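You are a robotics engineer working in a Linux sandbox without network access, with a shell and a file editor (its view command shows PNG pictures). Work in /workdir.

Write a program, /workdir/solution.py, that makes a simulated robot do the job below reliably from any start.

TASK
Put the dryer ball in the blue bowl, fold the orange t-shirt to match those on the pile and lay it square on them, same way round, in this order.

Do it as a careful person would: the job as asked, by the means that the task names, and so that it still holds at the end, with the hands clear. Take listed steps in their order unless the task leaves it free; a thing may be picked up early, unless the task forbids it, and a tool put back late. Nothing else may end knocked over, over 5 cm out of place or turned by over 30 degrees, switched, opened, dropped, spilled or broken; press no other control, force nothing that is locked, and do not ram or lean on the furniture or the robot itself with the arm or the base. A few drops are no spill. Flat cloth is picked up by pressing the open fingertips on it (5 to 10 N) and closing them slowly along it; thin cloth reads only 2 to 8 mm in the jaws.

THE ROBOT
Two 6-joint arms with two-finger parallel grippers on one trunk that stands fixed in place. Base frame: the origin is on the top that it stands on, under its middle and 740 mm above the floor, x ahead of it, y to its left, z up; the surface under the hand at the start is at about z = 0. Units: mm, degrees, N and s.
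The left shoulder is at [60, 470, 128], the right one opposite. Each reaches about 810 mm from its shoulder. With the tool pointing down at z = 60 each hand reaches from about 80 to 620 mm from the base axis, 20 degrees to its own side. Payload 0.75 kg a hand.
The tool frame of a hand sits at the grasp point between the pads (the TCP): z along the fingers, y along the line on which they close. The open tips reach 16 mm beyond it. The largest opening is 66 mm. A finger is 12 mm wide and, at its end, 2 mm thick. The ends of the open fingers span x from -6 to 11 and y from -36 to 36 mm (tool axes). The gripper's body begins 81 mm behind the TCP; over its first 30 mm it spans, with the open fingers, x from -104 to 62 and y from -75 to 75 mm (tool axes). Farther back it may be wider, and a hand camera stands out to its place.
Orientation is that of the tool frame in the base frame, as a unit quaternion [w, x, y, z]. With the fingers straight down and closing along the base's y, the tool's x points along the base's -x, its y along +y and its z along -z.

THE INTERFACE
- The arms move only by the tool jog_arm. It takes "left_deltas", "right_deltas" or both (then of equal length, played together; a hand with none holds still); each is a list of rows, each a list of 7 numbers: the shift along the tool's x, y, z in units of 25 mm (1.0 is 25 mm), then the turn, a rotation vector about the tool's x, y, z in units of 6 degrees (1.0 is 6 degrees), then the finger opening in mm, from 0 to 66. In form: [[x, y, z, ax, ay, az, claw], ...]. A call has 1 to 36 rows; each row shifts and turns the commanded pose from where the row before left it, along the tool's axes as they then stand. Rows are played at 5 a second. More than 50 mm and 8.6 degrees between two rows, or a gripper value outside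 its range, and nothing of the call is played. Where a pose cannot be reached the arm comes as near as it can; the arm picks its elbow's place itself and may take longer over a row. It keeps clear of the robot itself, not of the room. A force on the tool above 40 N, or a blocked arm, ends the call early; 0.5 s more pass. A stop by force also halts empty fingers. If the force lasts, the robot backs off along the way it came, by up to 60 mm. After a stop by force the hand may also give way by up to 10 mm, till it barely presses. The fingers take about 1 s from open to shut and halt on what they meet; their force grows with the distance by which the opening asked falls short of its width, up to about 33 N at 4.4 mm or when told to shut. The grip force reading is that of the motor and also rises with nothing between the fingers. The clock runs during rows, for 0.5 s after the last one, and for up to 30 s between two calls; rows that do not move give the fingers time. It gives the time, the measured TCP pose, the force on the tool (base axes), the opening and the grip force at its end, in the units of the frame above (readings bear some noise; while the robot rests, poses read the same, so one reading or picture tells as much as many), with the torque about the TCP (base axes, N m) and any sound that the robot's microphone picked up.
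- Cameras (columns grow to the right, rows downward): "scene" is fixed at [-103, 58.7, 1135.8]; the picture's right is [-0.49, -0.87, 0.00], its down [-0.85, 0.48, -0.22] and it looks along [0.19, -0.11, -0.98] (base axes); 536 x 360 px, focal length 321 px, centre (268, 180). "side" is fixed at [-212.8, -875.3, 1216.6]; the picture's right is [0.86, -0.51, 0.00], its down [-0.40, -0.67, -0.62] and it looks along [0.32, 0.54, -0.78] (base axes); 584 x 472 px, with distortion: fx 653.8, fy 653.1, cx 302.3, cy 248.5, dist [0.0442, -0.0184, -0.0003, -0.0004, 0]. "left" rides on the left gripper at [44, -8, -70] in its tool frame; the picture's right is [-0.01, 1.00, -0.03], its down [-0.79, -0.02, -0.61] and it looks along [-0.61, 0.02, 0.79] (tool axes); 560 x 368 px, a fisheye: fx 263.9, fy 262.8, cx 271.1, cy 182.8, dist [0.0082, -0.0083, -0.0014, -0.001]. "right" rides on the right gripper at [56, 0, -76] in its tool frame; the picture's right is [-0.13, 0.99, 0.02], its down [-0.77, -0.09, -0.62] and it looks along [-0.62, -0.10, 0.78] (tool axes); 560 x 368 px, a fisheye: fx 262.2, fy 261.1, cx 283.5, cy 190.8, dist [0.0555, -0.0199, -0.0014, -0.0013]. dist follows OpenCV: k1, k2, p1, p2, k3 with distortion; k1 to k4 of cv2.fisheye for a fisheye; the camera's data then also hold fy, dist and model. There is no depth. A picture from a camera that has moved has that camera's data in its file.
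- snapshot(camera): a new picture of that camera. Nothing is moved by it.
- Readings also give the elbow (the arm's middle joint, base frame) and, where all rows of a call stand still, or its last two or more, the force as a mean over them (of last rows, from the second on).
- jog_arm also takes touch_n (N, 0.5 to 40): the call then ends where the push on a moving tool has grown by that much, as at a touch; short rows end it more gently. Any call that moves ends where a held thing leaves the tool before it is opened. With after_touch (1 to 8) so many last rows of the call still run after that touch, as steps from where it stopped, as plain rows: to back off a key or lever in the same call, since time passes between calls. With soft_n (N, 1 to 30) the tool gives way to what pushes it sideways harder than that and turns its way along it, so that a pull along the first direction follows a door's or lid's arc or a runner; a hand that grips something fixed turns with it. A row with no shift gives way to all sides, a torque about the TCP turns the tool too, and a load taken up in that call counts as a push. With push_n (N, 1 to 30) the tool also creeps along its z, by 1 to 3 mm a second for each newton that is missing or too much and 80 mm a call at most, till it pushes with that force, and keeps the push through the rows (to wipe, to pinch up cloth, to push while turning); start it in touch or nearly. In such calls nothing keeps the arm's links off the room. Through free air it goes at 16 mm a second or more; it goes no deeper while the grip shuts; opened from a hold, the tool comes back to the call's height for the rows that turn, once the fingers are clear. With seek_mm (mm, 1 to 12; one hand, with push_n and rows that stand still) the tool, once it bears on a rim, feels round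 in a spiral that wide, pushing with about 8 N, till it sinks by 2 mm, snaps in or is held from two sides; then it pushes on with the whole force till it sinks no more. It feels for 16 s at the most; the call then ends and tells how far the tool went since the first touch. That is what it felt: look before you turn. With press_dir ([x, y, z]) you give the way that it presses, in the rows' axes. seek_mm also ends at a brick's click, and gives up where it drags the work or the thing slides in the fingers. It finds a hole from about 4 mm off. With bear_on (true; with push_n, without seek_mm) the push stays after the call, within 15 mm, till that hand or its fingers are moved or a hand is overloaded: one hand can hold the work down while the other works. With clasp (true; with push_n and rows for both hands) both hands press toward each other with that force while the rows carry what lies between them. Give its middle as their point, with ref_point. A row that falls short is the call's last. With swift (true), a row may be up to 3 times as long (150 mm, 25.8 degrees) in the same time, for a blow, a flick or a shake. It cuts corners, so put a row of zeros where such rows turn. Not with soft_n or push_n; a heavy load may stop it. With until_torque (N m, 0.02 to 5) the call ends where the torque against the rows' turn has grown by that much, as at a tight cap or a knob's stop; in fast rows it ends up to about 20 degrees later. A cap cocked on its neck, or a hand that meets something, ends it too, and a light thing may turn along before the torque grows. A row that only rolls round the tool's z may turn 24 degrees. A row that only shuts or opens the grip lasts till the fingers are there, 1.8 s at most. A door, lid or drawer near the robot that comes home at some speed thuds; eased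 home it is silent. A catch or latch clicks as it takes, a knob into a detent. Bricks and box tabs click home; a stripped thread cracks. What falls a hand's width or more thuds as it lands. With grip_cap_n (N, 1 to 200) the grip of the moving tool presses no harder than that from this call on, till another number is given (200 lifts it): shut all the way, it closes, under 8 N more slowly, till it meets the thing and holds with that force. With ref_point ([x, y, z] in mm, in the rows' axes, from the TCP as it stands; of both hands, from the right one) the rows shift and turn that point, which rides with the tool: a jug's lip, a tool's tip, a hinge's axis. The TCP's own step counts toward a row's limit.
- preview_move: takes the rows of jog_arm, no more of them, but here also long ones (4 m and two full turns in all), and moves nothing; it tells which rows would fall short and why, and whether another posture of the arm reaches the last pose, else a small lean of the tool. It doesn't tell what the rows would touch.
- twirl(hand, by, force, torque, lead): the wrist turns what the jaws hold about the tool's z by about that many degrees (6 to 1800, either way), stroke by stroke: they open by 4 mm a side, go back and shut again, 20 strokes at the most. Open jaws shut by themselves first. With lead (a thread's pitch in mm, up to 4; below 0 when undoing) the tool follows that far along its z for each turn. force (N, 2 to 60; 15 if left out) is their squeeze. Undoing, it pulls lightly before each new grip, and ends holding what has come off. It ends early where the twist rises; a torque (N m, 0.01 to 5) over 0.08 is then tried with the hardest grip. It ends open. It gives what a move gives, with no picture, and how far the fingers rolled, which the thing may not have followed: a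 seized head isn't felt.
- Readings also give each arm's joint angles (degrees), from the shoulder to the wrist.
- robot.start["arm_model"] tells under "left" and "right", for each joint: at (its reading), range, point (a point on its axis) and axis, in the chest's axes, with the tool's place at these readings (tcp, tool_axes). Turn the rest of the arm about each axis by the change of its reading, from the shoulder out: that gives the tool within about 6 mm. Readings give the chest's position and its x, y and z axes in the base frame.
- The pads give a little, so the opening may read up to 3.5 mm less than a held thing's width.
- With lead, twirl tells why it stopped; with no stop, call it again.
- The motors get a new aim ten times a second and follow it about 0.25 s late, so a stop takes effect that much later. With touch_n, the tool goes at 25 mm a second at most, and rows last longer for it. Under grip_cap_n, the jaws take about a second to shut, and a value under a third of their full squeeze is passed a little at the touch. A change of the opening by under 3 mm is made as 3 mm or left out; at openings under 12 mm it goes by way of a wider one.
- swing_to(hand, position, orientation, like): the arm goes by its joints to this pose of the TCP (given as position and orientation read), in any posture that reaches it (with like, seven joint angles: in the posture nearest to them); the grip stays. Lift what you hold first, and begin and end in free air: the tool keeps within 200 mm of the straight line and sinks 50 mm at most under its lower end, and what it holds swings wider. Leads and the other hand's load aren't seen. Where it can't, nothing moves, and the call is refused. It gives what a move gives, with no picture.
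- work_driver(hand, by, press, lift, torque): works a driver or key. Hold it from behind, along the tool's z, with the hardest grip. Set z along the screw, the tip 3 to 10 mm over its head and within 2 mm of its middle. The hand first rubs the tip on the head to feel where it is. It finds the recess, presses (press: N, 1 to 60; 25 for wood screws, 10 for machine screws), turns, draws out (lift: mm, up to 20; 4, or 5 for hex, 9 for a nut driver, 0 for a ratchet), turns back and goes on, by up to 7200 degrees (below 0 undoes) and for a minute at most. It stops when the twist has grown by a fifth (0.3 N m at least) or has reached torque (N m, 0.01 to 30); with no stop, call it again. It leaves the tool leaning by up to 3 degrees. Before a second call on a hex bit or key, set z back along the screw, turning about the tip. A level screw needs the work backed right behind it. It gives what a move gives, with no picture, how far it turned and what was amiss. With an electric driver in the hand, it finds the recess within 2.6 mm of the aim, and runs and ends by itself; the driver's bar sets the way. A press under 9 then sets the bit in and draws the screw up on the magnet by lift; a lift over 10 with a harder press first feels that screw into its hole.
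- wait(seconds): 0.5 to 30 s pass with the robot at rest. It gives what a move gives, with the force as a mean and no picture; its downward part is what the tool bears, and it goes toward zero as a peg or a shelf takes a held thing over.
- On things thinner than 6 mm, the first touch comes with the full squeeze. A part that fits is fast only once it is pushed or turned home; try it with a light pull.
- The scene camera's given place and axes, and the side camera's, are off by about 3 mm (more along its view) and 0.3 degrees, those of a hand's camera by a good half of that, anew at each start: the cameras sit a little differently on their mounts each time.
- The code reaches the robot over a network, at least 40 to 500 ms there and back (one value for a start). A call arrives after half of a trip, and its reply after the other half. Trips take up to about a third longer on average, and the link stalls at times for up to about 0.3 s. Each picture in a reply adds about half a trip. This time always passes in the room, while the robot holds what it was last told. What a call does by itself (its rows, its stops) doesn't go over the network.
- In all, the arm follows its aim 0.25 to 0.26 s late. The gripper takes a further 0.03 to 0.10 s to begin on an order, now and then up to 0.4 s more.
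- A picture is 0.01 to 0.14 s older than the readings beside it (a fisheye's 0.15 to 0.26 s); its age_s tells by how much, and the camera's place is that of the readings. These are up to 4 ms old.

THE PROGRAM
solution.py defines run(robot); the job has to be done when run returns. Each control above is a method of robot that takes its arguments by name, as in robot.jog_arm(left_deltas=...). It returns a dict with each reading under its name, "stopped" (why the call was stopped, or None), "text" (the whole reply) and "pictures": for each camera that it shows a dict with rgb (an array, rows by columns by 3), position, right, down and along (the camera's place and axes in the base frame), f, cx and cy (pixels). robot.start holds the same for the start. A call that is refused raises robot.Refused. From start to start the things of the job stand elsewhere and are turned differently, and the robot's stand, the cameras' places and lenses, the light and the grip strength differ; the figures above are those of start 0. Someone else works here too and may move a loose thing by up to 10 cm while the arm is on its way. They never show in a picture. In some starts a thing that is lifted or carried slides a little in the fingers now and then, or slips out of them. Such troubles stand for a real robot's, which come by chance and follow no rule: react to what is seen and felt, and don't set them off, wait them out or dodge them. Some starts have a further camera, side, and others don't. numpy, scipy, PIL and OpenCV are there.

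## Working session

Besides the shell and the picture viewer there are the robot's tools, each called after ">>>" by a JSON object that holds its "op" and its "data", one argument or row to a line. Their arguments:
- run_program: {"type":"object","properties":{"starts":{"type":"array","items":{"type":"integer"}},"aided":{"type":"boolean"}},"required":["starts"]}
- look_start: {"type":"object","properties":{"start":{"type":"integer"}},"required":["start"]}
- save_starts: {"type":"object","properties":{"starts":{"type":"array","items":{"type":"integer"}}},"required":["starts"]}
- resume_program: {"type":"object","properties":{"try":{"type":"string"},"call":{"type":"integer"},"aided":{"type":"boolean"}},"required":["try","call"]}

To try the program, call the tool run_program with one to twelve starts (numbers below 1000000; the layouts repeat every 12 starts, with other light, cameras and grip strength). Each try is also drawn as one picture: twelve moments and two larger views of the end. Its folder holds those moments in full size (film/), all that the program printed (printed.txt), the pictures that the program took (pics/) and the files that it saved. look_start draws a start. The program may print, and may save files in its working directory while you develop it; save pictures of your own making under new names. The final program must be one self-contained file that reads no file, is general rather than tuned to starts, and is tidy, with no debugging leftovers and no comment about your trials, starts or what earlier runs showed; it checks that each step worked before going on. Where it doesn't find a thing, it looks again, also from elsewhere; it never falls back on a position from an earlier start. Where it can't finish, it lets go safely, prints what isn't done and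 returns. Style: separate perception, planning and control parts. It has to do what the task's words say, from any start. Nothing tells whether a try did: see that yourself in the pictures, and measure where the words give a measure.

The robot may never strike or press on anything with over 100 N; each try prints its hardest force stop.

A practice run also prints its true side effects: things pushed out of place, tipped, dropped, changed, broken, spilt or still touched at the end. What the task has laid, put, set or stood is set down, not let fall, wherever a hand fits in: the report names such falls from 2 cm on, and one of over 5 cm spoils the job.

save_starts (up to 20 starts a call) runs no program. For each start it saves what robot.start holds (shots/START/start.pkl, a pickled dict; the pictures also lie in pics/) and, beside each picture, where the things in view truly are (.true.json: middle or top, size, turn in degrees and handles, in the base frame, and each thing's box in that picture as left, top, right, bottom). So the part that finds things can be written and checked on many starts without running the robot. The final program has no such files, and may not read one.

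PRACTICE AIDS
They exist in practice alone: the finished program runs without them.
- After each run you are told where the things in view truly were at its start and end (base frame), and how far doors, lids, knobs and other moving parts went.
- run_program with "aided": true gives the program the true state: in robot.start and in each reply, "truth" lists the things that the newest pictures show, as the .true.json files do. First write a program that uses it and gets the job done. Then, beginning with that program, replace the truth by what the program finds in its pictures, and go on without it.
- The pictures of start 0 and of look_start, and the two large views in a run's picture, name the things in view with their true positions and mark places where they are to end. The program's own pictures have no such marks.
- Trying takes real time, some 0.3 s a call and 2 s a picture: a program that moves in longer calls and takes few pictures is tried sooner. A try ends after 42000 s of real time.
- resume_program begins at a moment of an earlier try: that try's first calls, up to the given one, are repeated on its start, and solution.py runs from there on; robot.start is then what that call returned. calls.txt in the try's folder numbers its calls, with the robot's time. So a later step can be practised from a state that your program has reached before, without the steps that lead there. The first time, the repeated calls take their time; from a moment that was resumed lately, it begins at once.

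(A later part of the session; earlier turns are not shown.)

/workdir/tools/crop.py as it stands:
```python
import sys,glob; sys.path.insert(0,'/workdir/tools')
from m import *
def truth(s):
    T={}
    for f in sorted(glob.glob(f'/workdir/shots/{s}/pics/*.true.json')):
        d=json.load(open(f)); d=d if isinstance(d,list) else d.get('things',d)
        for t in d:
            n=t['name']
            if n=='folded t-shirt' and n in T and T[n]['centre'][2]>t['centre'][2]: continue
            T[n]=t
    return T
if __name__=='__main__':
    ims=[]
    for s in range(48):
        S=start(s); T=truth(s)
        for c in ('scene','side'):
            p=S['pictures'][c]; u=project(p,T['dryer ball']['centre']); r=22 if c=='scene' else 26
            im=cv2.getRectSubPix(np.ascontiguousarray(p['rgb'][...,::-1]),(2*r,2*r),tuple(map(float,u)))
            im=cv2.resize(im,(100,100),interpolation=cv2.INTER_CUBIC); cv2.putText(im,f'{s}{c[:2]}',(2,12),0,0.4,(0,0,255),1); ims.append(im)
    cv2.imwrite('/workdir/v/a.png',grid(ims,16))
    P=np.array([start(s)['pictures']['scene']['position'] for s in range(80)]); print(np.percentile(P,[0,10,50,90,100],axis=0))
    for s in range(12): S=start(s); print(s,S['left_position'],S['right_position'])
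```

View /workdir/v/a.png

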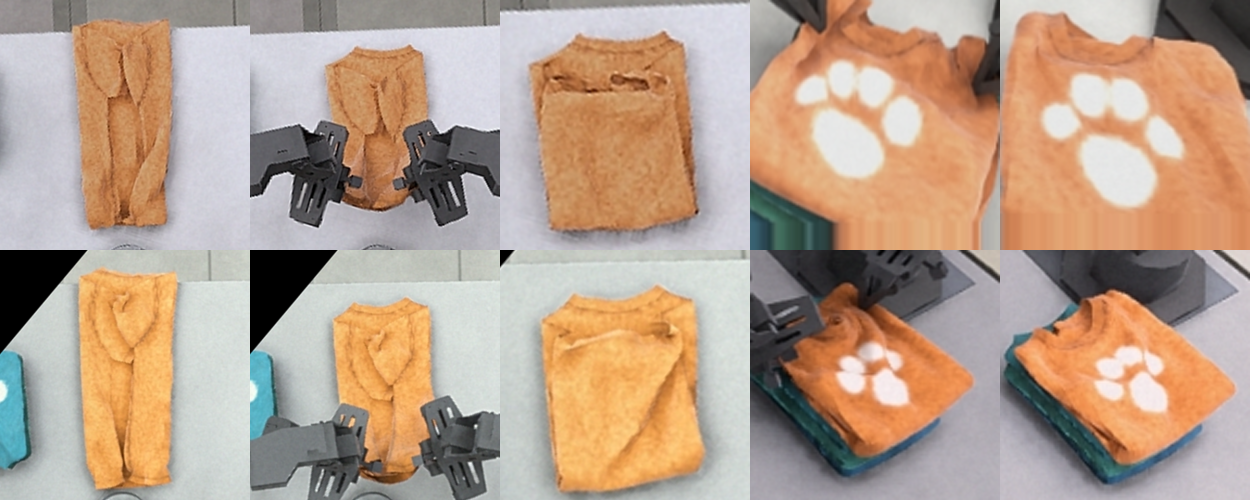

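```bash
cd /workdir; ./mk; python /tmp/t/pl.py | grep -o '.\{60\}FAIL.*' | cut -c1-400; wc -l src/*.py; cat /tmp/t/pl.py | tail -40
```

```text
unused ['START']
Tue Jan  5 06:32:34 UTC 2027
sm[31,58][31,50] WRAP right [ 167 -170] sh[14,57][14,67] sh FAIL the right hand cannot reach [241. 287.  92.] 0 dr FAIL the right hand cannot reach [241. 287. 110.]
   205 src/1_geometry.py
   430 src/2_perception.py
   487 src/3_planning.py
   258 src/4_control.py
   404 src/5_task.py
   118 src/x_base.py
    76 src/x_debug.py
    90 src/x_exp.py
  2068 total
S.log=lambda *a:0
EDGE=[(480,-2.5),(452,-6),(468,2),(462,5),(470,-2.5),(468,0),(472,-3.5),(490,-1),(456,-2.5),(458,1),(460,.5),(462,1)]
class Sh(S.Shirt):
    def __init__(s,F,poly):
        m=np.zeros(S.GRID.shape[:2],np.uint8); cv2.fillPoly(m,[np.int32((F.to_world(poly)-S.GRID_ORIGIN)/2)[:,::-1]],1); s.mask=m>0; s.outline=S.outline_of(s.mask)
FULL=np.r_[S.SHIRT_SHAPE,S.SHIRT_SHAPE[::-1]*[1,-1]]; rect=lambda a,b,w:np.array([(a,w),(b,w),(b,-w),(a,-w)],float)
ALL=[]
for k in range(13):
    T=truth(k)
    if k==12: EDGE.append((462,5)); T={'enamel bowl':dict(centre=[384.,-358]),'folded t-shirt':dict(centre=[243.,160],yaw=106)}
    room=S.Room(S.Frame((EDGE[k][0],0),EDGE[k][1]),S.Round(np.array(T['enamel bowl']['centre'][:2]),60),S.Box(S.Frame(T['folded t-shirt']['centre'],T['folded t-shirt']['yaw']-90),214,177))
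    rig=S.Rig(Fake(k,[])); rig.park(); out=[]
    def go(name,H):
        try:
            g=H.grips
            rig.travel({h:x[0] for h,x in g.items()}); L=lambda:[int(np.degrees(np.arccos(min(1,-rig.arms[h].command[1].as_matrix()[2,2])))) for h in S.HANDS]; a=L()
            if 0: a+=[int(np.degrees((rig.arms[h].command[1]*g[h][0].turn.inv()).magnitude())) for h in S.HANDS]+[int(x[0].opening) for x in g.values()]
            rig.move(g)
            for h in g:
                r=[S.Posture(h,*c[0]).roll for c in rig._legs(h,g[h][-1:]+H.paths[h])]
                if np.abs(np.diff(r)).max()>170: out.append(f'WRAP {h} {np.int_(r)}')
            rig.move(H.paths)
            out.append(f'{name}{a}{L()}'.replace(' ','')); rig.let_go(g); rig.park()
        except S.Setback as e: out.append(f'{name} FAIL {e}')
    d0=room.slide_for_room(); home=room.pile; out.append(f'crowd {room.crowding(room.folding_place()):.0f} d0={d0}'); room=S.Room(room.edge,room.bowl,S.slid(home,0,d0)); pl=room.folding_place(); 0
    sh=Sh(S.Frame((400,0),180),rect(0,290,157)); go('s2',S.spreading(sh,0,S.fit_body(sh.outline),room))
    sh=Sh(pl,FULL)
    for h in S.HANDS: go('f',S.sleeve_fold(sh,0,S.Body(pl,312,1),h,room))
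    fl=np.array([(0,0),(0,95),(30,140),(120,90),(415,90)],float); sh=Sh(pl,np.r_[fl,fl[::-1]*[1,-1]])
    for h in S.HANDS: go('c',S.corner_fold(sh,0,S.Body(pl,312,1),h,room))
    sh=Sh(pl,rect(0,415,92)); H=S.drawing_in(sh,0,S.Body(pl,312,1),lambda h,w:S.clears_trunk(h,*w[:3])); P=S.half_fold(H.grips,S.Frame(pl.point(320,0),pl.angle)); go('h',H._replace(paths={h:H.paths[h]+P[h] for h in P}))
    sh=Sh(pl,rect(115,345,90)); hang=165; parcel=S.box_around(sh.mask,0); R=rig.arms['right'].command_for
    S.log=lambda *a:out.append(np.round(a[1:])); d=S.slide_for_reach(room.pile,d0,parcel,hang,R); S.log=lambda *a:0; pile=S.slid(room.pile,d0,d)
    for p,a,b in ((home,0,d0),(room.pile,d0,d),(pile,d,0)):
        if a!=b: w=S.sliding(p,a,b); out.append(int(w[0].opening)); rig.travel({'left':w[0]}); rig.move({'left':w}); rig.park()
    H=S.lifting(sh,0,parcel,hang); by=S.reach_beyond(pile,parcel,hang,R); P=S.stacking({h:p[-1] for h,p in H.paths.items()},parcel,hang,pile,by)
    go('t',H._replace(paths={h:H.paths[h]+P[h] for h in P}))
    out.append(d); st=lambda n,P:go(n,S.Handling({h:p[:1] for h,p in P.items()},{h:p[1:] for h,p in P.items()}))
    st('fl',S.flattening(S.Body(pl.moved(-12),295,1))); out.append([S.clears_trunk(h,*p[0][:3]) for h,p in S.flattening(S.Body(pl.moved(-12),295,1)).items()]); st('sm',S.smoothing({h:p[-1] for h,p in P.items()})); st('sh',S.shifting(pile,pile.frame.moved(10,10),74)); w=S.making_way(parcel,hang,room.with_pile(pile)); out.append(int(np.linalg.norm(parcel.frame.origin-w.origin))); st('dr',S.shifting(parcel,w,14))
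    print(k,pl,pile.frame,*out)
```

```bash
cd /workdir; python /tmp/t/pl.py | grep FAIL | cut -c1-900; cat src/3_planning.py
```

```text
8 F([82.  0.],-1.0) F([292.2 311.3],-16.9) crowd 0 d0=0 s2[10,10][27,27] f[0,0][17,0] f[0,0][0,17] c[0,0][34,0] c[0,0][0,34] h[14,14][41,41] [-1] [-1] [-1] [-1] [-1] [-1] [-1] [-1] [-1] [-1] [-1] [-1] [-1] [16] [40] 66 66 t[12,12][31,52] -83 fl[23,23][23,23] [True, True] sm[31,58][31,50] WRAP right [ 167 -170] sh[14,57][14,67] sh FAIL the right hand cannot reach [241. 287.  92.] 0 dr FAIL the right hand cannot reach [241. 287. 110.]
# ======================================================================================
# Planning
# ======================================================================================

WIDE_OPEN = 66.0
TRAVEL_HEIGHT = 110.0
SLIDE_RADIUS = 300.0
HEM_LINE = TRUNK_RADIUS + 27
HEM_GRIP, HEM_SHORT = 25.0, 48.0
# How far the hanging parcel swings and turns on to the left when it is carried to the pile.
SWING, TWIST = 18.0, 2.0

Waypoint = namedtuple("Waypoint", "tip turn opening speed", defaults=(None, None, None, 220.0))
# For each hand, the waypoints on which its fingers close along a surface, and those that follow.
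Handling = namedtuple("Handling", "grips paths")

# Half of a spread t-shirt's outline, from the middle of its hem to the middle of its neck.
SHIRT_SHAPE = np.array([(0, 0), (0, 168), (70, 168), (265, 160), (268, 195), (352, 225), (405, 140),
                        (420, 60), (408, 0)], float)
# Outer points of the gripper's body, in tool axes from the fingertips.
GRIPPER_BODY = np.array([(-104, 0, -97), (-50, 0, -97), (0, 75, -97), (0, -75, -97), (62, 0, -97)], float)


def nearest_hand(point):
    return min(HANDS, key=lambda hand: reach(hand, point))


def yaw_closing_along(hand, point, direction, roll=0.0):
    """Of the two yaws that close the fingers along a bearing, the one nearer to a wrist roll."""
    wanted = reach_bearing(hand, point) + roll
    return wanted + wrapped(direction - 90 - wanted, 180)


def clears_trunk(hand, tip, turn, opening):
    """Whether fingertips, gripper and forearm keep clear of the trunk, which thins upward."""
    fingertips = tip + turn.apply([(0, side * opening / 2, 0) for side in (1, -1)])
    forearm = np.linspace(*Posture(hand, tip, turn).pivots[2:4], 12)
    return all(np.linalg.norm(points[:, :2], axis=1).min() > least for points, least in (
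        (fingertips, TRUNK_RADIUS + 20), (tip + turn.apply(GRIPPER_BODY), TRUNK_RADIUS), (forearm, 40)))


def standing_turn(hand, spot, closing, least_lean=0, opening=36.0):
    """A turn with both fingertips on the table, closing as nearly along a bearing as reach allows."""
    def awkwardness(option):
        side, skew, lean = option
        return abs(skew) + 0.7 * lean + 0.03 * abs(wrapped(closing + side - reach_bearing(hand, spot)))

    sides = [side for side in (90, -90) if not least_lean or heading(closing + side)[1] * SIDE[hand] < 0]
    tip = at_height(spot, 0)
    beyond = tip + at_height(12 * heading(reach_bearing(hand, spot)), 0)
    for side, skew, lean in sorted(product(sides, range(-60, 61, 5), range(least_lean, 43, 2)),
                                   key=awkwardness):
        turn = tool(closing + side + skew, lean, closing + side + skew)
        if Posture(hand, beyond, turn).feasible() and clears_trunk(hand, tip, turn, opening):
            return turn
    raise Setback(f"the {hand} hand cannot stand at {np.round(spot[:2])}")


def share_out(things, places):
    """Give one of two things to each hand, so that the arms do not cross."""
    def effort(hands):
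        return sum(reach(hand, place) ** 2 for hand, place in zip(hands, places))
    return dict(zip(min((HANDS, HANDS[::-1]), key=effort), things))


def parked(hand):
    tip = SHOULDER[hand] + [280, 30 * SIDE[hand], 70]
    return Waypoint(tip, tool(reach_bearing(hand, tip)))


def viewpoint(hand, point):
    """A high pose from which the hand's camera looks down on a point, clear of the fingers."""
    outward = reach_bearing(hand, point)
    point = point + max(190 - reach(hand, point), 0) * heading(outward)
    yaw = 90 * round((outward + 120 * SIDE[hand]) / 90)
    turn = tool(yaw, 20, yaw + 180)
    for height in range(470, 290, -20):
        tip = at_height(point + 18 * heading(yaw), height) + turn.apply([-50.0, 0.0, 88.0])
        if Posture(hand, tip, turn).stretch < 580:
            break
    return Waypoint(tip, turn, WIDE_OPEN)


def route(hand, start, goal, height=TRAVEL_HEIGHT):
    """Up, across and down again; in front of the trunk, and without winding the wrist up."""
    first, last = (at_height(end.tip, max(end.tip[2], height)) for end in (start, goal))
    middle = (first + last) / 2
    if first[1] * last[1] < 0:
        middle[0] = max(middle[0], 170)
    roll = np.mean([wrapped(yaw_of(end.turn) - reach_bearing(hand, end.tip)) for end in (start, goal)])
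    return [Waypoint(first, speed=goal.speed),
            Waypoint(middle, tool(reach_bearing(hand, middle) + roll), goal.opening, goal.speed),
            goal._replace(tip=last), goal._replace(speed=min(goal.speed, 170))]


class Room:
    """The free room on the table."""

    def __init__(self, edge, bowl, pile):
        self.edge, self.bowl, self.pile = edge, bowl, pile
        self.things = [bowl, pile.grown(PILE_RIM), Round(np.zeros(2), TRUNK_RADIUS), *ARM_FEET]

    def with_pile(self, pile):
        return Room(self.edge, self.bowl, pile)

    def clearance(self, points, *others):
        """The distance to the nearest thing that stands on the table; negative inside it."""
        return np.min([thing.distance(points) for thing in (*self.things, *others)], axis=0)

    def overhang(self, points):
        return self.edge.to_local(points)[..., 0]

    def free_spot(self, *others):
        """A bare spot that both hands reach."""
        free = np.minimum.reduce([self.clearance(GRID, *others), -self.overhang(GRID) - 20, GRID[..., 0] - 60])
        stretch = np.maximum(*(reach(hand, GRID) for hand in HANDS))
        merit = np.minimum(free, 65) - 0.02 * stretch - 0.4 * np.maximum(stretch - 570, 0)
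        return GRID[np.unravel_index(np.argmax(merit), merit.shape)]

    def lane(self, x):
        """The free stretch across the table, as its lowest and highest y, at a distance ahead."""
        ys = np.arange(-300.0, 301.0, 4.0)
        points = level_points(x + np.arange(-50, 51, 25), ys, 0)[..., :2]
        free = ys[largest(self.clearance(points).min(axis=0) > 10)]
        return free[0], free[-1]

    def crowding(self, place):
        """How badly a shirt that is spread along a frame is hemmed in."""
        half = np.concatenate([np.linspace(a, b, 5) for a, b in zip(SHIRT_SHAPE[1:], SHIRT_SHAPE[2:])])
        shape = place.to_world(np.concatenate([half, half * [1, -1]]))
        return np.sum(np.maximum(24 - self.clearance(shape), 0) ** 2)

    def folding_place(self):
        """Where the spread shirt fits best: a frame from its hem, by the trunk, to its neck."""
        def cost(place):
            return (self.crowding(place) + 3 * (place.angle - self.edge.angle / 2) ** 2
                    + 0.15 * place.origin[1] ** 2 + 0.3 * max(place.point(290, 0)[1], 0) ** 2)

        # Off the middle, a corner of the folded hem lies before the trunk and needs room for a finger.
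        places = (Frame((HEM_LINE + 0.7 * max(abs(y - 4) - 14, 0), y), angle)
                  for y in range(-40, 61, 4) for angle in range(-7, 8))
        return min(places, key=cost)

    def slide_for_room(self):
        """How far the pile has to slide aside, so that the shirt can be spread."""
        def cost(distance):
            room = self.with_pile(slid(self.pile, 0, distance))
            if distance and room.pile.distance(ARM_FEET[0].corners()).min() < 20:
                return np.inf
            return room.crowding(room.folding_place()) + 1500 * (distance > 0) + 3 * distance

        return min(takewhile(lambda distance: cost(distance) < np.inf, range(0, 161, 20)), key=cost)


def ball_turn(hand, ball, shirt, room):
    """A turn for taking the ball that leaves both fingers room beside it."""
    outward = reach_bearing(hand, ball.centre)
    rolls = np.arange(-90, 91, 5)
    fingers = np.array([Frame(ball.centre, outward + roll).to_world(list(product((-15, 15), (-50, 50))))
                        for roll in rolls])
    merits = np.minimum(room.clearance(fingers, shirt).min(axis=1), 20) - 0.05 * np.abs(rolls)
    yaw = outward + rolls[np.argmax(merits)]
    # The hand leans away from the pile and from its own arm's foot where they are near.
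    toward_pile = np.sign(heading(yaw) @ (room.pile.frame.origin - ball.centre))
    turn = (swung(np.interp(reach(hand, ball.centre), (120, 200), (-20, 0)), outward)
            * tool(yaw, toward_pile * np.interp(room.pile.distance(ball.centre), (35, 60), (10, 0)), yaw))
    if clears_trunk(hand, at_height(ball.centre - 10 * unit(ball.centre), 0), turn, WIDE_OPEN):
        return turn
    return standing_turn(hand, ball.centre, yaw + 90, opening=WIDE_OPEN)


def face_grip(spot, turn, opening):
    """Both fingers gather the cloth toward a spot."""
    return [Waypoint(at_height(spot, 0), turn, width) for width in np.linspace(opening, 0, 5)]


def edge_grip(held, outward, span, turn):
    """One finger stays on the cloth; the other comes from beyond its edge and sweeps that up."""
    return [Waypoint(at_height(held[:2] + width / 2 * heading(outward), 0), turn, width)
            for width in np.linspace(min(span, WIDE_OPEN), 0, 5)]


def plough_grip(held, inward, span, yaw, thickness):
    """One finger pins several layers down; the other, kept lower, ploughs their edge up to it."""
    opening = min(np.hypot(span, thickness), WIDE_OPEN)
    least_tilt = np.degrees(np.arcsin(thickness / opening))
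    grip = []
    for share in np.linspace(0, 1, 9):
        width, tilt = opening * (1 - share), least_tilt + (23 - least_tilt) * share
        back, up = heading(tilt) * width / 2
        tip = at_height(held + (min(20 * share, 5) - back) * heading(inward), up)
        grip.append(Waypoint(tip, tool(yaw, tilt, inward), width))
    return grip


def side_grips(shirt, frame, thickness):
    """Grips on both sides of the parcel, abreast of a frame, as deep as the hands have room for."""
    along, across = frame.to_local(shirt.outline.points).T
    grips = {}
    for hand, side in SIDE.items():
        edge = (side * across[np.abs(along) < 8]).max()
        held = np.clip(edge - 36, 46, 51)
        grips[hand] = plough_grip(frame.to_world((0, side * held)), frame.angle - 90 * side,
                                  max(edge + 4 - held, 30), frame.angle, thickness)
    return grips


def taut(grips, frame, pull):
    """How far to the left of a frame each hand must be to pull the cloth between the grips taut."""
    return {hand: frame.to_local(grip[-1].tip)[1] + pull * SIDE[hand] for hand, grip in grips.items()}


def rolled(hand, ahead, roll, lean):
    """A hand that points inward from its side of a bearing, rolled over about its fingers."""
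    return tool(ahead - roll * SIDE[hand], lean, ahead - 90 * SIDE[hand])


def fullest_roll(hand, tip, ahead, lean):
    """How far the wrist lets such a hand roll over."""
    rolls = (roll for roll in range(90, 161, 5)
             if 0 < SIDE[hand] * Posture(hand, tip, rolled(hand, ahead, roll, lean)).roll < 164)
    return max(rolls, default=90)


def stretching(shirt, deeper, room):
    """Hold a heap up by its sleeves, then draw it on to the table toward the robot."""
    cuffs = find_sleeves(shirt.outline)
    centre = np.mean([cuff.origin for cuff in cuffs], axis=0)
    low, high = room.lane(150)
    middle = np.clip((max(low, room.lane(340)[0]) + min(high, room.lane(340)[1])) / 2, -60, 60)
    grips, paths = {}, {}
    for hand, cuff in share_out(cuffs, [cuff.origin for cuff in cuffs]).items():
        spot = cuff.to_world((-28 - deeper, 0))
        yaw = yaw_closing_along(hand, spot, cuff.angle + 90, -50)
        grips[hand] = face_grip(spot, tool(yaw), 50.0)
        wide = middle + (215 - deeper) * SIDE[hand]
        end = np.clip(wide, low + 25, high - 25)
        turn = tool(yaw + np.clip(wrapped(-90 - yaw), -35, 35), 20, -70 * SIDE[hand])
        paths[hand] = [Waypoint(at_height(centre + 1.2 * (spot - centre), 150))]
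        paths[hand] += [Waypoint(np.array(tip, float), turn) for tip in (
            (330, wide, 340), (440, wide, 320), (380, wide, 180), (230, (wide + end) / 2, 105),
            (160, end, 65), (150, end, 15))]
    return Handling(grips, paths)


def spreading(shirt, deeper, body, room):
    """Lift the shirt by its hem, let it down beyond the table's edge and draw it in over that."""
    hem, place = (fit_body(shirt.outline) or body).frame, room.folding_place()
    grips, paths = {}, {}
    for hand in HANDS:
        side = SIDE[hand] * np.sign(hem.across[1])
        corner = Frame(find_corner(shirt, hem, side * hem.across - hem.along).origin, hem.angle)
        held, outward = corner.point(15 + deeper, -(16 + deeper) * side), hem.angle + 145 * side
        yaw = outward + 90 * side
        grips[hand] = edge_grip(held, outward, shirt.extent(held, outward) + 8, tool(yaw, 10, yaw))
    half = np.linalg.norm(grips["left"][-1].tip - grips["right"][-1].tip) / 2
    brink = -room.overhang(place.origin)
    stations = ((brink - 90, 470, 0), (brink + 30, 455, 0), (brink + 30, 250, 0), (brink - 40, 95, 10),
                (80, 55, 20), (16 + deeper, 30, 20), (8 + deeper, 11, 20))
    for hand, grip in grips.items():
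        inward = place.angle - 90 * SIDE[hand]
        paths[hand] = [Waypoint(grip[-1].tip + at_height(60 * hem.along, 200))]
        paths[hand] += [Waypoint(place.point(along, half * SIDE[hand], z),
                                 swung(lean, place.angle) * tool(inward, 18, inward))
                        for along, z, lean in stations]
    return Handling(grips, paths)


def flattening(body):
    """Strokes outward along the hem, which take the ridges out of the shirt's back."""
    frame, strokes = body.frame, {}
    for hand, side in SIDE.items():
        inward = frame.angle - 90 * side
        strokes[hand] = [Waypoint(frame.point(along, side * (body.width / 2 - inset), CLOTH_LEVEL),
                                  swung(10, frame.angle) * tool(inward, 20, inward), 0.0, 40)
                         for along, inset in ((24, 36), (21, 15))]
    return strokes


def laying_back(handling, holds):
    """Retrace a handling from where the hands have got to, unless the cloth is already down."""
    if any(hand not in handling.paths or hold.tip[2] < 50 for hand, hold in holds.items()):
        return {hand: [hold] for hand, hold in holds.items()}
    reached = np.argmin(sum(np.linalg.norm([step.tip - hold.tip for step in handling.paths[hand]], axis=1)
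                            for hand, hold in holds.items()))
    paths = {}
    for hand in holds:
        taken = handling.grips[hand][-1]
        paths[hand] = [*handling.paths[hand][reached::-1], taken._replace(tip=taken.tip + 14 * UP, speed=100)]
    return paths


def arch(start, end, rise, first_turn, last_turn):
    """The path on which an edge of cloth is turned over."""
    spin = (last_turn * first_turn.inv()).as_rotvec()
    path = []
    for angle in range(30, 181, 30):
        cos, sin = heading(angle)
        tip = start + (end - start) * (1 - cos) / 2 + rise * np.linalg.norm(end - start) / 2 * sin * UP
        turn = Rotation.from_rotvec(np.clip((angle - 30) / 130, 0, 1) * spin) * first_turn
        path.append(Waypoint(tip, turn, speed=130))
    return path


def sleeve_fold(shirt, deeper, body, hand, room):
    """Lay a hand's sleeve over the back, and with it the upper part of that side."""
    frame, side = body.frame, SIDE[hand]
    spots = GRID[CELL * ndimage.distance_transform_edt(shirt.mask) >= 22 + deeper]
    along, out = (frame.to_local(spots) * [1, side]).T
    skews, merits = (0, 15, 30, 45), []
    for skew in skews:
        outward = heading(frame.angle + side * (90 - skew))
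        fits = (room.overhang(spots + (34 + deeper) * outward) < -16) & np.all(
            [room.clearance(spots + (distance + deeper) * outward) > 19 for distance in (0, 28, 53)], axis=0)
        merits.append(np.where(fits, out - ((along - 335) / 12) ** 2 - 0.3 * skew, -np.inf))
    row, best = np.unravel_index(np.argmax(merits), np.shape(merits))
    held, skew = at_height(spots[best], 4), side * skews[row]
    outward = frame.angle + 90 * side
    doubled = np.interp(out[best] + shirt.extent(held, outward) - body.width / 2, (35, 65), (1, 0))
    ahead = 12 * doubled + (8 * (1 - doubled) if hand == HANDS[1] else 0)
    end = frame.point(along[best] + ahead, side * (room.pile.width - 2 - 12 * doubled - out[best]), 22)
    first_turn = tool(frame.angle - skew, -6 * doubled, outward - skew)
    last_turn = tool(frame.angle + skew, 25, outward)
    return Handling({hand: edge_grip(held, outward - skew, 36 + deeper, first_turn)},
                    {hand: arch(held, end, 0.85, first_turn, last_turn)})


def corner_fold(shirt, deeper, body, hand, room):
    """Lay over the corner of the hem that a folded sleeve has left outside."""
    frame, side = body.frame, SIDE[hand]
    corner = find_corner(shirt, frame, side * frame.across - 0.35 * frame.along)
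    held, outward = corner.point(-26 - deeper, 0), corner.angle - 22 * side
    grip = edge_grip(held, outward, shirt.extent(held, outward) + 13, tool(outward - 90 * side))
    out = room.pile.width - 6 + 3 * side + 0.7 * deeper - body.width / 2
    end = frame.point(18 + 0.7 * deeper, side * out, 17)
    for back in range(0, 70, 5):
        turn = tool(frame.angle - 22 * side, 35, frame.angle + side * (90 + back))
        if clears_trunk(hand, end - [12, 0, 0], turn, 24):
            break
    return Handling({hand: grip}, {hand: arch(held + 4 * UP, end, 1.15, grip[0].turn, turn)})


def drawing_in(shirt, deeper, body, fits):
    """Lift the strip's hem so high that its collar comes in from beyond the table's edge."""
    strip = box_around(shirt.mask, body.frame.angle)
    frame, grips = strip.frame, {}
    along, across = frame.to_local(shirt.outline.points).T
    for hand, side in SIDE.items():
        out = (side * across[np.abs(along + strip.length / 2 - 30) < 10]).max() - 21
        held = frame.point(along[np.abs(side * across - out) < 7].min() + HEM_GRIP + deeper, side * out)
        for skew in (20, 30, 40):
            outward, yaw = frame.angle + side * (180 - skew), frame.angle + side * (90 - skew)
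            grips[hand] = edge_grip(held, outward, shirt.extent(held, outward) + 8, tool(yaw, 14, yaw + 180))
            if fits(hand, grips[hand][0]):
                break
    return Handling(grips, {hand: [Waypoint(grip[-1].tip + at_height(15 * frame.along, 205), speed=130)]
                            for hand, grip in grips.items()})


def half_fold(grips, collar):
    """Lay the lifted hem over to just short of a frame at the collar's end."""
    paths = {}
    for hand, across in taut(grips, collar, 2).items():
        upright = tool(collar.angle + 80 * SIDE[hand], 14, collar.angle - 90 * SIDE[hand])
        paths[hand] = [Waypoint(collar.point(-HEM_GRIP - HEM_SHORT - back, across, z),
                                swung(lean, collar.angle + 180) * upright, speed=120)
                       for back, z, lean in ((185, 172, 5), (92, 155, 20), (25, 104, 35), (0, 30, 40))]
    return paths


def lifting(shirt, deeper, parcel, hang):
    """Lift the parcel, which lies face down, near its collar end till it stands on its fold."""
    parcel = box_around(shirt.mask, parcel.frame.angle)
    held = parcel.frame.moved(hang - parcel.length / 2)
    grips = side_grips(shirt, held, 9 + deeper / 6)
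    return Handling(grips, {
        hand: [Waypoint(held.point(-back * hang, across, up * hang),
                        rolled(hand, held.angle, roll, lean), speed=140)
               for back, up, roll, lean in ((0.2, 0.55, 45, 45), (0.7, 1, 85, 55))]
        for hand, across in taut(grips, held, 20).items()})


def fold_place(pile, parcel):
    """A frame on the pile where the parcel's fold is aimed at."""
    return Frame(pile.frame.origin, pile.frame.angle - TWIST).moved(parcel.length / 2 + 3, 2)


def laying_on(fold, hand, hang, beyond):
    """The path on which a hanging parcel is laid on the pile, somewhat beyond the place for its fold."""
    # A stretched arm sags as it draws back.
    end = fold.point(-hang, 0, PILE_TOP + np.interp(reach(hand, fold.origin), (400, 700), (25, 31)))
    lean = np.interp(reach(hand, end), (100, 250), (0, 38))
    roll = fullest_roll(hand, end, fold.angle, lean) - 90
    path = [Waypoint(fold.point(beyond - 90, -SWING, PILE_TOP + hang + 30),
                     rolled(hand, fold.angle, 90 + 0.8 * roll, 55), speed=100)]
    for back, up in ((0, 1.06), (0.3, 0.76), (0.66, 0.44), (0.88, 0.22), (1, 0.14)):
        turn = rolled(hand, fold.angle, 90 + max(back, 0.8) * roll, 55 + back * (lean - 55))
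        tip = fold.point(beyond - back * hang, -SWING * (1 - back), PILE_TOP + 4 + up * hang)
        path.append(Waypoint(tip, turn, speed=110))
    return path + [Waypoint(end, turn, speed=50)]


def stacking(holds, parcel, hang, pile, beyond):
    """Carry the lifted parcel over to the pile and lay it down face up."""
    fold, paths = fold_place(pile, parcel), {}
    half = np.linalg.norm(holds["left"].tip - holds["right"].tip) / 2
    for hand, hold in holds.items():
        paths[hand] = [hold._replace(tip=at_height(hold.tip, PILE_TOP + hang + 30)),
                       *laying_on(fold.moved(0, half * SIDE[hand]), hand, hang, beyond)]
    return paths


def smoothing(holds):
    """Strokes outward from between where the hands let go, which take the slack out of the collar."""
    left, right = (holds[hand].tip for hand in HANDS)
    frame = Frame((left + right) / 2, bearing(left - right) - 90)
    # The stretched right arm keeps its hold best, so its stroke ends where the cloth is to stay.
    ends = {"left": [(0, 45), (0, 75)], "right": [(0, -47), (3, -68)]}
    return {hand: [Waypoint(frame.point(*end, STACK_LEVEL - 4), hold.turn, 0.0, 40) for end in ends[hand]]
            for hand, hold in holds.items()}


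def shifting(parcel, place, z):
    """Strokes on two opposite corners of the parcel, which shift it to a place."""
    strokes, diagonal = {}, parcel.frame.angle + 43
    for hand, side in SIDE.items():
        start, end = (frame.point(58 * side, 54 * side, z - 4) for frame in (parcel.frame, place))
        turn = tool(diagonal - 90, -15 * side, diagonal)
        strokes[hand] = [Waypoint(tip, turn, 0.0, 40) for tip in (start, end + 8 * unit(end - start))]
    return strokes


def slid(pile, first, last):
    """The pile after it has slid from one distance to another along its track.

    The track leads straight to the left of the pile's own place, and in a curve to its right.
    """
    def on_track(distance):
        arm = Frame((-SLIDE_RADIUS, 0), np.degrees(min(distance, 0) / SLIDE_RADIUS))
        return Frame(arm.point(SLIDE_RADIUS, max(distance, 0)), arm.angle)

    start, end = on_track(first), on_track(last)
    return pile._replace(frame=Frame(pile.frame.to_world(start.to_local(end.origin)),
                                     pile.frame.angle + end.angle - start.angle))


def reach_beyond(pile, parcel, hang, reaches):
    """How far beyond its place on the pile the right hand can take the parcel."""
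    fold = fold_place(pile, parcel).moved(0, -55)
    return next((beyond for beyond in range(40, -1, -2)
                 if all(reaches(step.tip + [4, 4, 0], step.turn)
                        for step in laying_on(fold, "right", hang, beyond)[:3])), -1)


def slide_for_reach(pile, distance, parcel, hang, reaches):
    """Where on its track the right hand reaches the pile with ease."""
    for goal in np.arange(distance, -181, -5):
        if reach_beyond(slid(pile, distance, goal), parcel, hang, reaches) >= 36:
            return goal - 13
    raise Setback("the pile is too far from the right hand")


def making_way(parcel, hang, room):
    """A place for the parcel that leaves the hands room on both its sides."""
    left, right = room.clearance([parcel.frame.point(hang - parcel.length / 2, side * parcel.width / 2)
                                  for side in (1, -1)])
    return parcel.frame.moved(0, -np.clip(min(70 - left, (right - left) / 2), 0, 80))


def sliding(pile, first, last):
    """The path on which the left hand's open fingertips slide the pile by its lowest shirt.

    Close to the arm's foot the hand tips outward, and its fingers stand closer to stay level.
    """
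    side = np.sign(last - first)
    push = [(third / 3, -2 * third, 12, 50) for third in range(4)]
    for tipping in range(1, 40, 2):
        path = []
        for share, gap, z, speed in ((0, 42, 45, 220), (0, 24, 12, 70), *push, (1, 35, 20, 90)):
            frame = slid(pile, first, first + share * (last - first)).frame
            ahead = frame.angle + 90 * side
            path.append(Waypoint(frame.point(22, -side * (pile.width / 2 + 9 + gap), z),
                                 swung(-tipping, frame.angle) * tool(ahead, 28, ahead),
                                 min(WIDE_OPEN, 400 / tipping), speed))
        if all(reach("left", Posture("left", step.tip, step.turn).pivots[3]) > 200 for step in path):
            break
    return path
```

```bash
cd /workdir; cat src/4_control.py
```

```text
# ======================================================================================
# Control
# ======================================================================================

ROWS_PER_SECOND, ROWS_PER_CALL = 5, 36
SHIFT_UNIT, TURN_UNIT = 25.0, 6.0
LONGEST_SHIFT, LONGEST_TURN = 46.0, 8.3
JOINT_FRICTION = 11.0
# The angle by which an arm hangs below its command, about the shoulder.
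SAG = 0.85
EASY_POSTURE = [0, 0, 0, 90, 0, 90, 0]


class Slip(Setback):
    """What the fingers held has left them."""


class Arm:
    """What is known of one arm: its last command, its readings and its calibration."""

    def __init__(self, hand, reply):
        self.hand = hand
        self.calibration = Calibration(hand)
        self.read(reply)
        self.adopt_reading()
        self.opening = min(self.width, WIDE_OPEN)

    def read(self, reply):
        w, x, y, z = reply[self.hand + "_orientation"]
        turn = Rotation.from_quat([x, y, z, w])
        self.reading = np.array(reply[self.hand + "_position"]) + turn.apply(TCP_TO_TIP), turn
        self.force = np.array(reply[self.hand + "_ft_force"], float)
        self.width = float(reply[self.hand + "_grip_width"])

    def adopt_reading(self):
        self.command = self.reading

    @property
    def tip(self):
        return self.calibration.corrected(*self.reading)[0]

    @property
    def goal(self):
        return Waypoint(*self.calibration.corrected(*self.raised(*self.command, -SAG)), self.opening)

    @property
    def holds(self):
        return self.opening < 1 and self.width > 0.7

    @property
    def lag(self):
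        """How far sideways the fingertips have come to rest from their goal."""
        return np.clip((self.tip - self.goal.tip)[:2], -6, 6)

    @property
    def stiffness(self):
        """Newtons for each mm by which the fingertips are commanded into the table."""
        return float(np.clip(1.2 * (510 / reach(self.hand, self.tip)) ** 2.5, 0.5, 4.0))

    def raised(self, tip, turn, angle):
        shoulder, spin = SHOULDER[self.hand], swung(angle, reach_bearing(self.hand, tip))
        return shoulder + spin.apply(tip - shoulder), spin * turn

    def command_for(self, tip, turn):
        """The pose to command for a true one, leaned as the reach demands; None if out of reach."""
        outward = reach_bearing(self.hand, tip)
        for lean in sorted(range(-40, 100, 2), key=abs):
            command = self.raised(*self.calibration.corrected(tip, swung(lean, outward) * turn, -1), SAG)
            if Posture(self.hand, *command).feasible():
                return command
        return None

    def rows_needed(self, command, speed, swift):
        shift = np.linalg.norm(command[0] - self.command[0])
        turn = np.degrees((self.command[1].inv() * command[1]).magnitude())
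        fewest = max(shift / LONGEST_SHIFT, turn / LONGEST_TURN) / (2 if swift else 1)
        return int(np.ceil(max(shift * ROWS_PER_SECOND / speed, fewest, 1)))

    def rows_to(self, command, opening, count):
        """Rows that lead evenly to a new command, which then counts as given."""
        (tip, turn), first_opening = self.command, self.opening
        stride = (command[0] - tip) / count
        spin = (turn.inv() * command[1]).as_rotvec(degrees=True) / count
        step = Rotation.from_rotvec(spin, degrees=True)
        rows = []
        for width in np.linspace(first_opening, opening, count + 1)[1:]:
            shift = turn.inv().apply(stride) + TCP_TO_TIP - step.apply(TCP_TO_TIP)
            rows.append(np.r_[shift / SHIFT_UNIT, spin / TURN_UNIT, width].tolist())
            turn = turn * step
        self.command, self.opening = command, opening
        return rows


class Rig:
    """The robot's two arms and its cameras."""

    def __init__(self, robot):
        self.robot = robot
        self.arms = {hand: Arm(hand, robot.start) for hand in HANDS}

    def picture(self, camera, outline=None, z=CLOTH_LEVEL, spread=2.5):
        """A new picture. A hand camera first calibrates its arm on the shirt's outline, if given."""
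        picture = Picture(self.robot.snapshot(camera=camera)["pictures"][camera])
        arm = self.arms.get(camera)
        if arm and outline:
            arm.calibration.observe_outline(*arm.reading, picture.position, shirt_edge_rays(picture),
                                            outline, z, spread)
        if arm:
            picture.displace(*arm.calibration.error(*arm.reading))
        return picture

    def fits(self, hand, waypoint):
        """Whether a hand clears the trunk there, both truly and as the robot itself reckons."""
        tip, turn, opening, _ = waypoint
        poses = (tip, turn), self.arms[hand].calibration.corrected(tip, turn, -1)
        return all(clears_trunk(hand, *pose, opening) for pose in poses)

    def travel(self, goals, height=TRAVEL_HEIGHT):
        self.move({hand: route(hand, self.arms[hand].goal, goal, height)
                   for hand, goal in goals.items()})

    def park(self):
        goals = {hand: parked(hand) for hand, arm in self.arms.items()
                 if np.linalg.norm(arm.tip - parked(hand).tip) > 30}
        if goals:
            self.travel(goals)

    def swing_aside(self):
        """Park the empty, raised hands by their joints. Unlike rows, this bends a straightened arm."""
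        for hand, arm in self.arms.items():
            if arm.holds or arm.tip[2] < TRAVEL_HEIGHT - 15:
                continue
            tip, turn = arm.command_for(*parked(hand)[:2])
            position, orientation = tip - turn.apply(TCP_TO_TIP), np.roll(turn.as_quat(), 1)
            with suppress(self.robot.Refused):
                reply = self.robot.swing_to(hand=hand, position=position.tolist(),
                                            orientation=orientation.tolist(), like=EASY_POSTURE)
                arm.read(reply)
                arm.command = arm.reading if reply["stopped"] else (tip, turn)

    def move(self, paths, **options):
        """Lead the hands through their waypoints, in step with each other."""
        rows = {hand: [] for hand in paths}
        legs = {hand: self._legs(hand, path) for hand, path in paths.items()}
        for index in range(max(map(len, legs.values()))):
            leg = {hand: own[min(index, len(own) - 1)] for hand, own in legs.items()}
            count = max(self.arms[hand].rows_needed(command, speed, options.get("swift"))
                        for hand, (command, _, speed) in leg.items())
            for hand, (command, opening, _) in leg.items():
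                rows[hand] += self.arms[hand].rows_to(command, opening, count)
        self._play(rows, options)

    def _legs(self, hand, path):
        arm = self.arms[hand]
        last, legs = arm.goal, []
        for waypoint in path:
            last = Waypoint(*(old if new is None else new for old, new in zip(last, waypoint)))
            command = arm.command_for(last.tip, last.turn)
            if command is None:
                raise Setback(f"the {hand} hand cannot reach {np.round(last.tip)}")
            legs.append((command, last.opening, last.speed))
        return legs

    def _play(self, rows, options):
        for first in range(0, max(map(len, rows.values())), ROWS_PER_CALL):
            part = {hand + "_deltas": own[first:first + ROWS_PER_CALL] for hand, own in rows.items()}
            try:
                reply = self.robot.jog_arm(**part, **options)
            except self.robot.Refused as refusal:
                reply = dict(self.robot.wait(seconds=0.5), stopped=str(refusal))
            for arm in self.arms.values():
                arm.read(reply)
            if reply["stopped"] or "out of reach" in reply["text"]:
                for hand in rows:
                    self.arms[hand].adopt_reading()
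                reason = reply["stopped"] or "out of reach"
                raise (Slip if "left the tool" in reason else Setback)(f"a move was cut short ({reason})")

    def catch_up(self, direction):
        """Make up for how far friction has left the hands behind along a direction on the table."""
        way = at_height(direction, 0)
        self.move({hand: [Waypoint(arm.goal.tip + way * (way @ (arm.goal.tip - arm.tip)), speed=40)]
                   for hand, arm in self.arms.items()})

    def press(self, spots, force):
        """Lower the fingertips to spots on a surface, whose height is roughly known, till they bear."""
        paths = {}
        for hand, spot in spots.items():
            arm = self.arms[hand]
            aim = spot[:2] - arm.lag
            paths[hand] = [Waypoint(at_height(aim, arm.goal.tip[2] - 4), speed=60),
                           Waypoint(at_height(aim, spot[2] + 12), speed=120),
                           Waypoint(at_height(aim, spot[2] - force / arm.stiffness), speed=50)]
        for _ in range(12):
            self.move(paths)
            paths = {}
            for hand in spots:
                arm = self.arms[hand]
                lack = force - arm.force[2]
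                if not -7 < lack < 2.5:
                    deeper = lack / arm.stiffness + 1.5 * (lack > 0)
                    paths[hand] = [Waypoint(arm.goal.tip - deeper * UP)]
            if not paths:
                return
        raise Setback("the fingertips did not come to rest on the surface")

    def feel_table(self, hand, spot, turn):
        """Touch the bare table gently, to learn its height for this arm."""
        arm = self.arms[hand]
        self.travel({hand: Waypoint(at_height(spot, 26), turn, 14.0)})
        idle = arm.force[2]
        lowest = turn.apply(list(product((-6, 6), (-9, 9), [0])))[:, 2].min()
        for z in np.arange(14.0 - lowest, -40.0, -min(4.0, 8 / arm.stiffness)):
            self.move({hand: [Waypoint(at_height(spot, z), speed=50)]})
            if arm.force[2] > idle + 6:
                return arm.calibration.observe_height(*arm.reading, -lowest)
        raise Setback("the table was not felt")

    def pinch(self, grips, force):
        """Press the open fingertips on the cloth and close them slowly along it."""
        self.press({hand: grip[0].tip + UP for hand, grip in grips.items()}, force)
        pressed = {hand: self.arms[hand].goal.tip - grip[0].tip for hand, grip in grips.items()}
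        for _ in range(5):
            try:
                return self.move({hand: [step._replace(tip=step.tip + pressed[hand])
                                         for step in grip[1:] + 2 * grip[-1:]
                                         if step.opening <= self.arms[hand].width]
                                  for hand, grip in grips.items()})
            except Slip:
                continue  # A ridge of cloth may pop out while the rest is being gathered.
        raise Setback("the fingers could not be shut on the cloth")

    def stroke(self, strokes, force=7.5):
        """Press the shut fingertips on a surface and draw them along it."""
        height = max(start.tip[2] for start, _ in strokes.values()) + 62
        above = {hand: Waypoint(at_height(start.tip, height), start.turn, 0.0)
                 for hand, (start, _) in strokes.items()}
        if all(np.linalg.norm(goal.tip - self.arms[hand].tip) < 90 for hand, goal in above.items()):
            self.move({hand: [goal._replace(speed=120)] for hand, goal in above.items()})
        else:
            self.travel(above)
        self.press({hand: start.tip for hand, (start, _) in strokes.items()}, force)
        self.move({hand: [end._replace(tip=self.arms[hand].goal.tip + end.tip - start.tip)]
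                   for hand, (start, end) in strokes.items()})
        self.move({hand: [Waypoint(at_height(self.arms[hand].tip, height), speed=120)] for hand in strokes})

    def let_go(self, hands):
        """Open the fingers just enough, so that they do not plough the cloth, and draw them off."""
        self.move({hand: [Waypoint(opening=24.0)] for hand in hands})
        paths = {}
        for hand in hands:
            tip, turn, *_ = self.arms[hand].goal
            eased = tip + JOINT_FRICTION / self.arms[hand].stiffness * UP
            paths[hand] = [Waypoint(eased)] + [Waypoint(eased + rise * UP - 25 * turn.apply(UP), speed=100)
                                               for rise in (15, 35)]
        self.move(paths)
```

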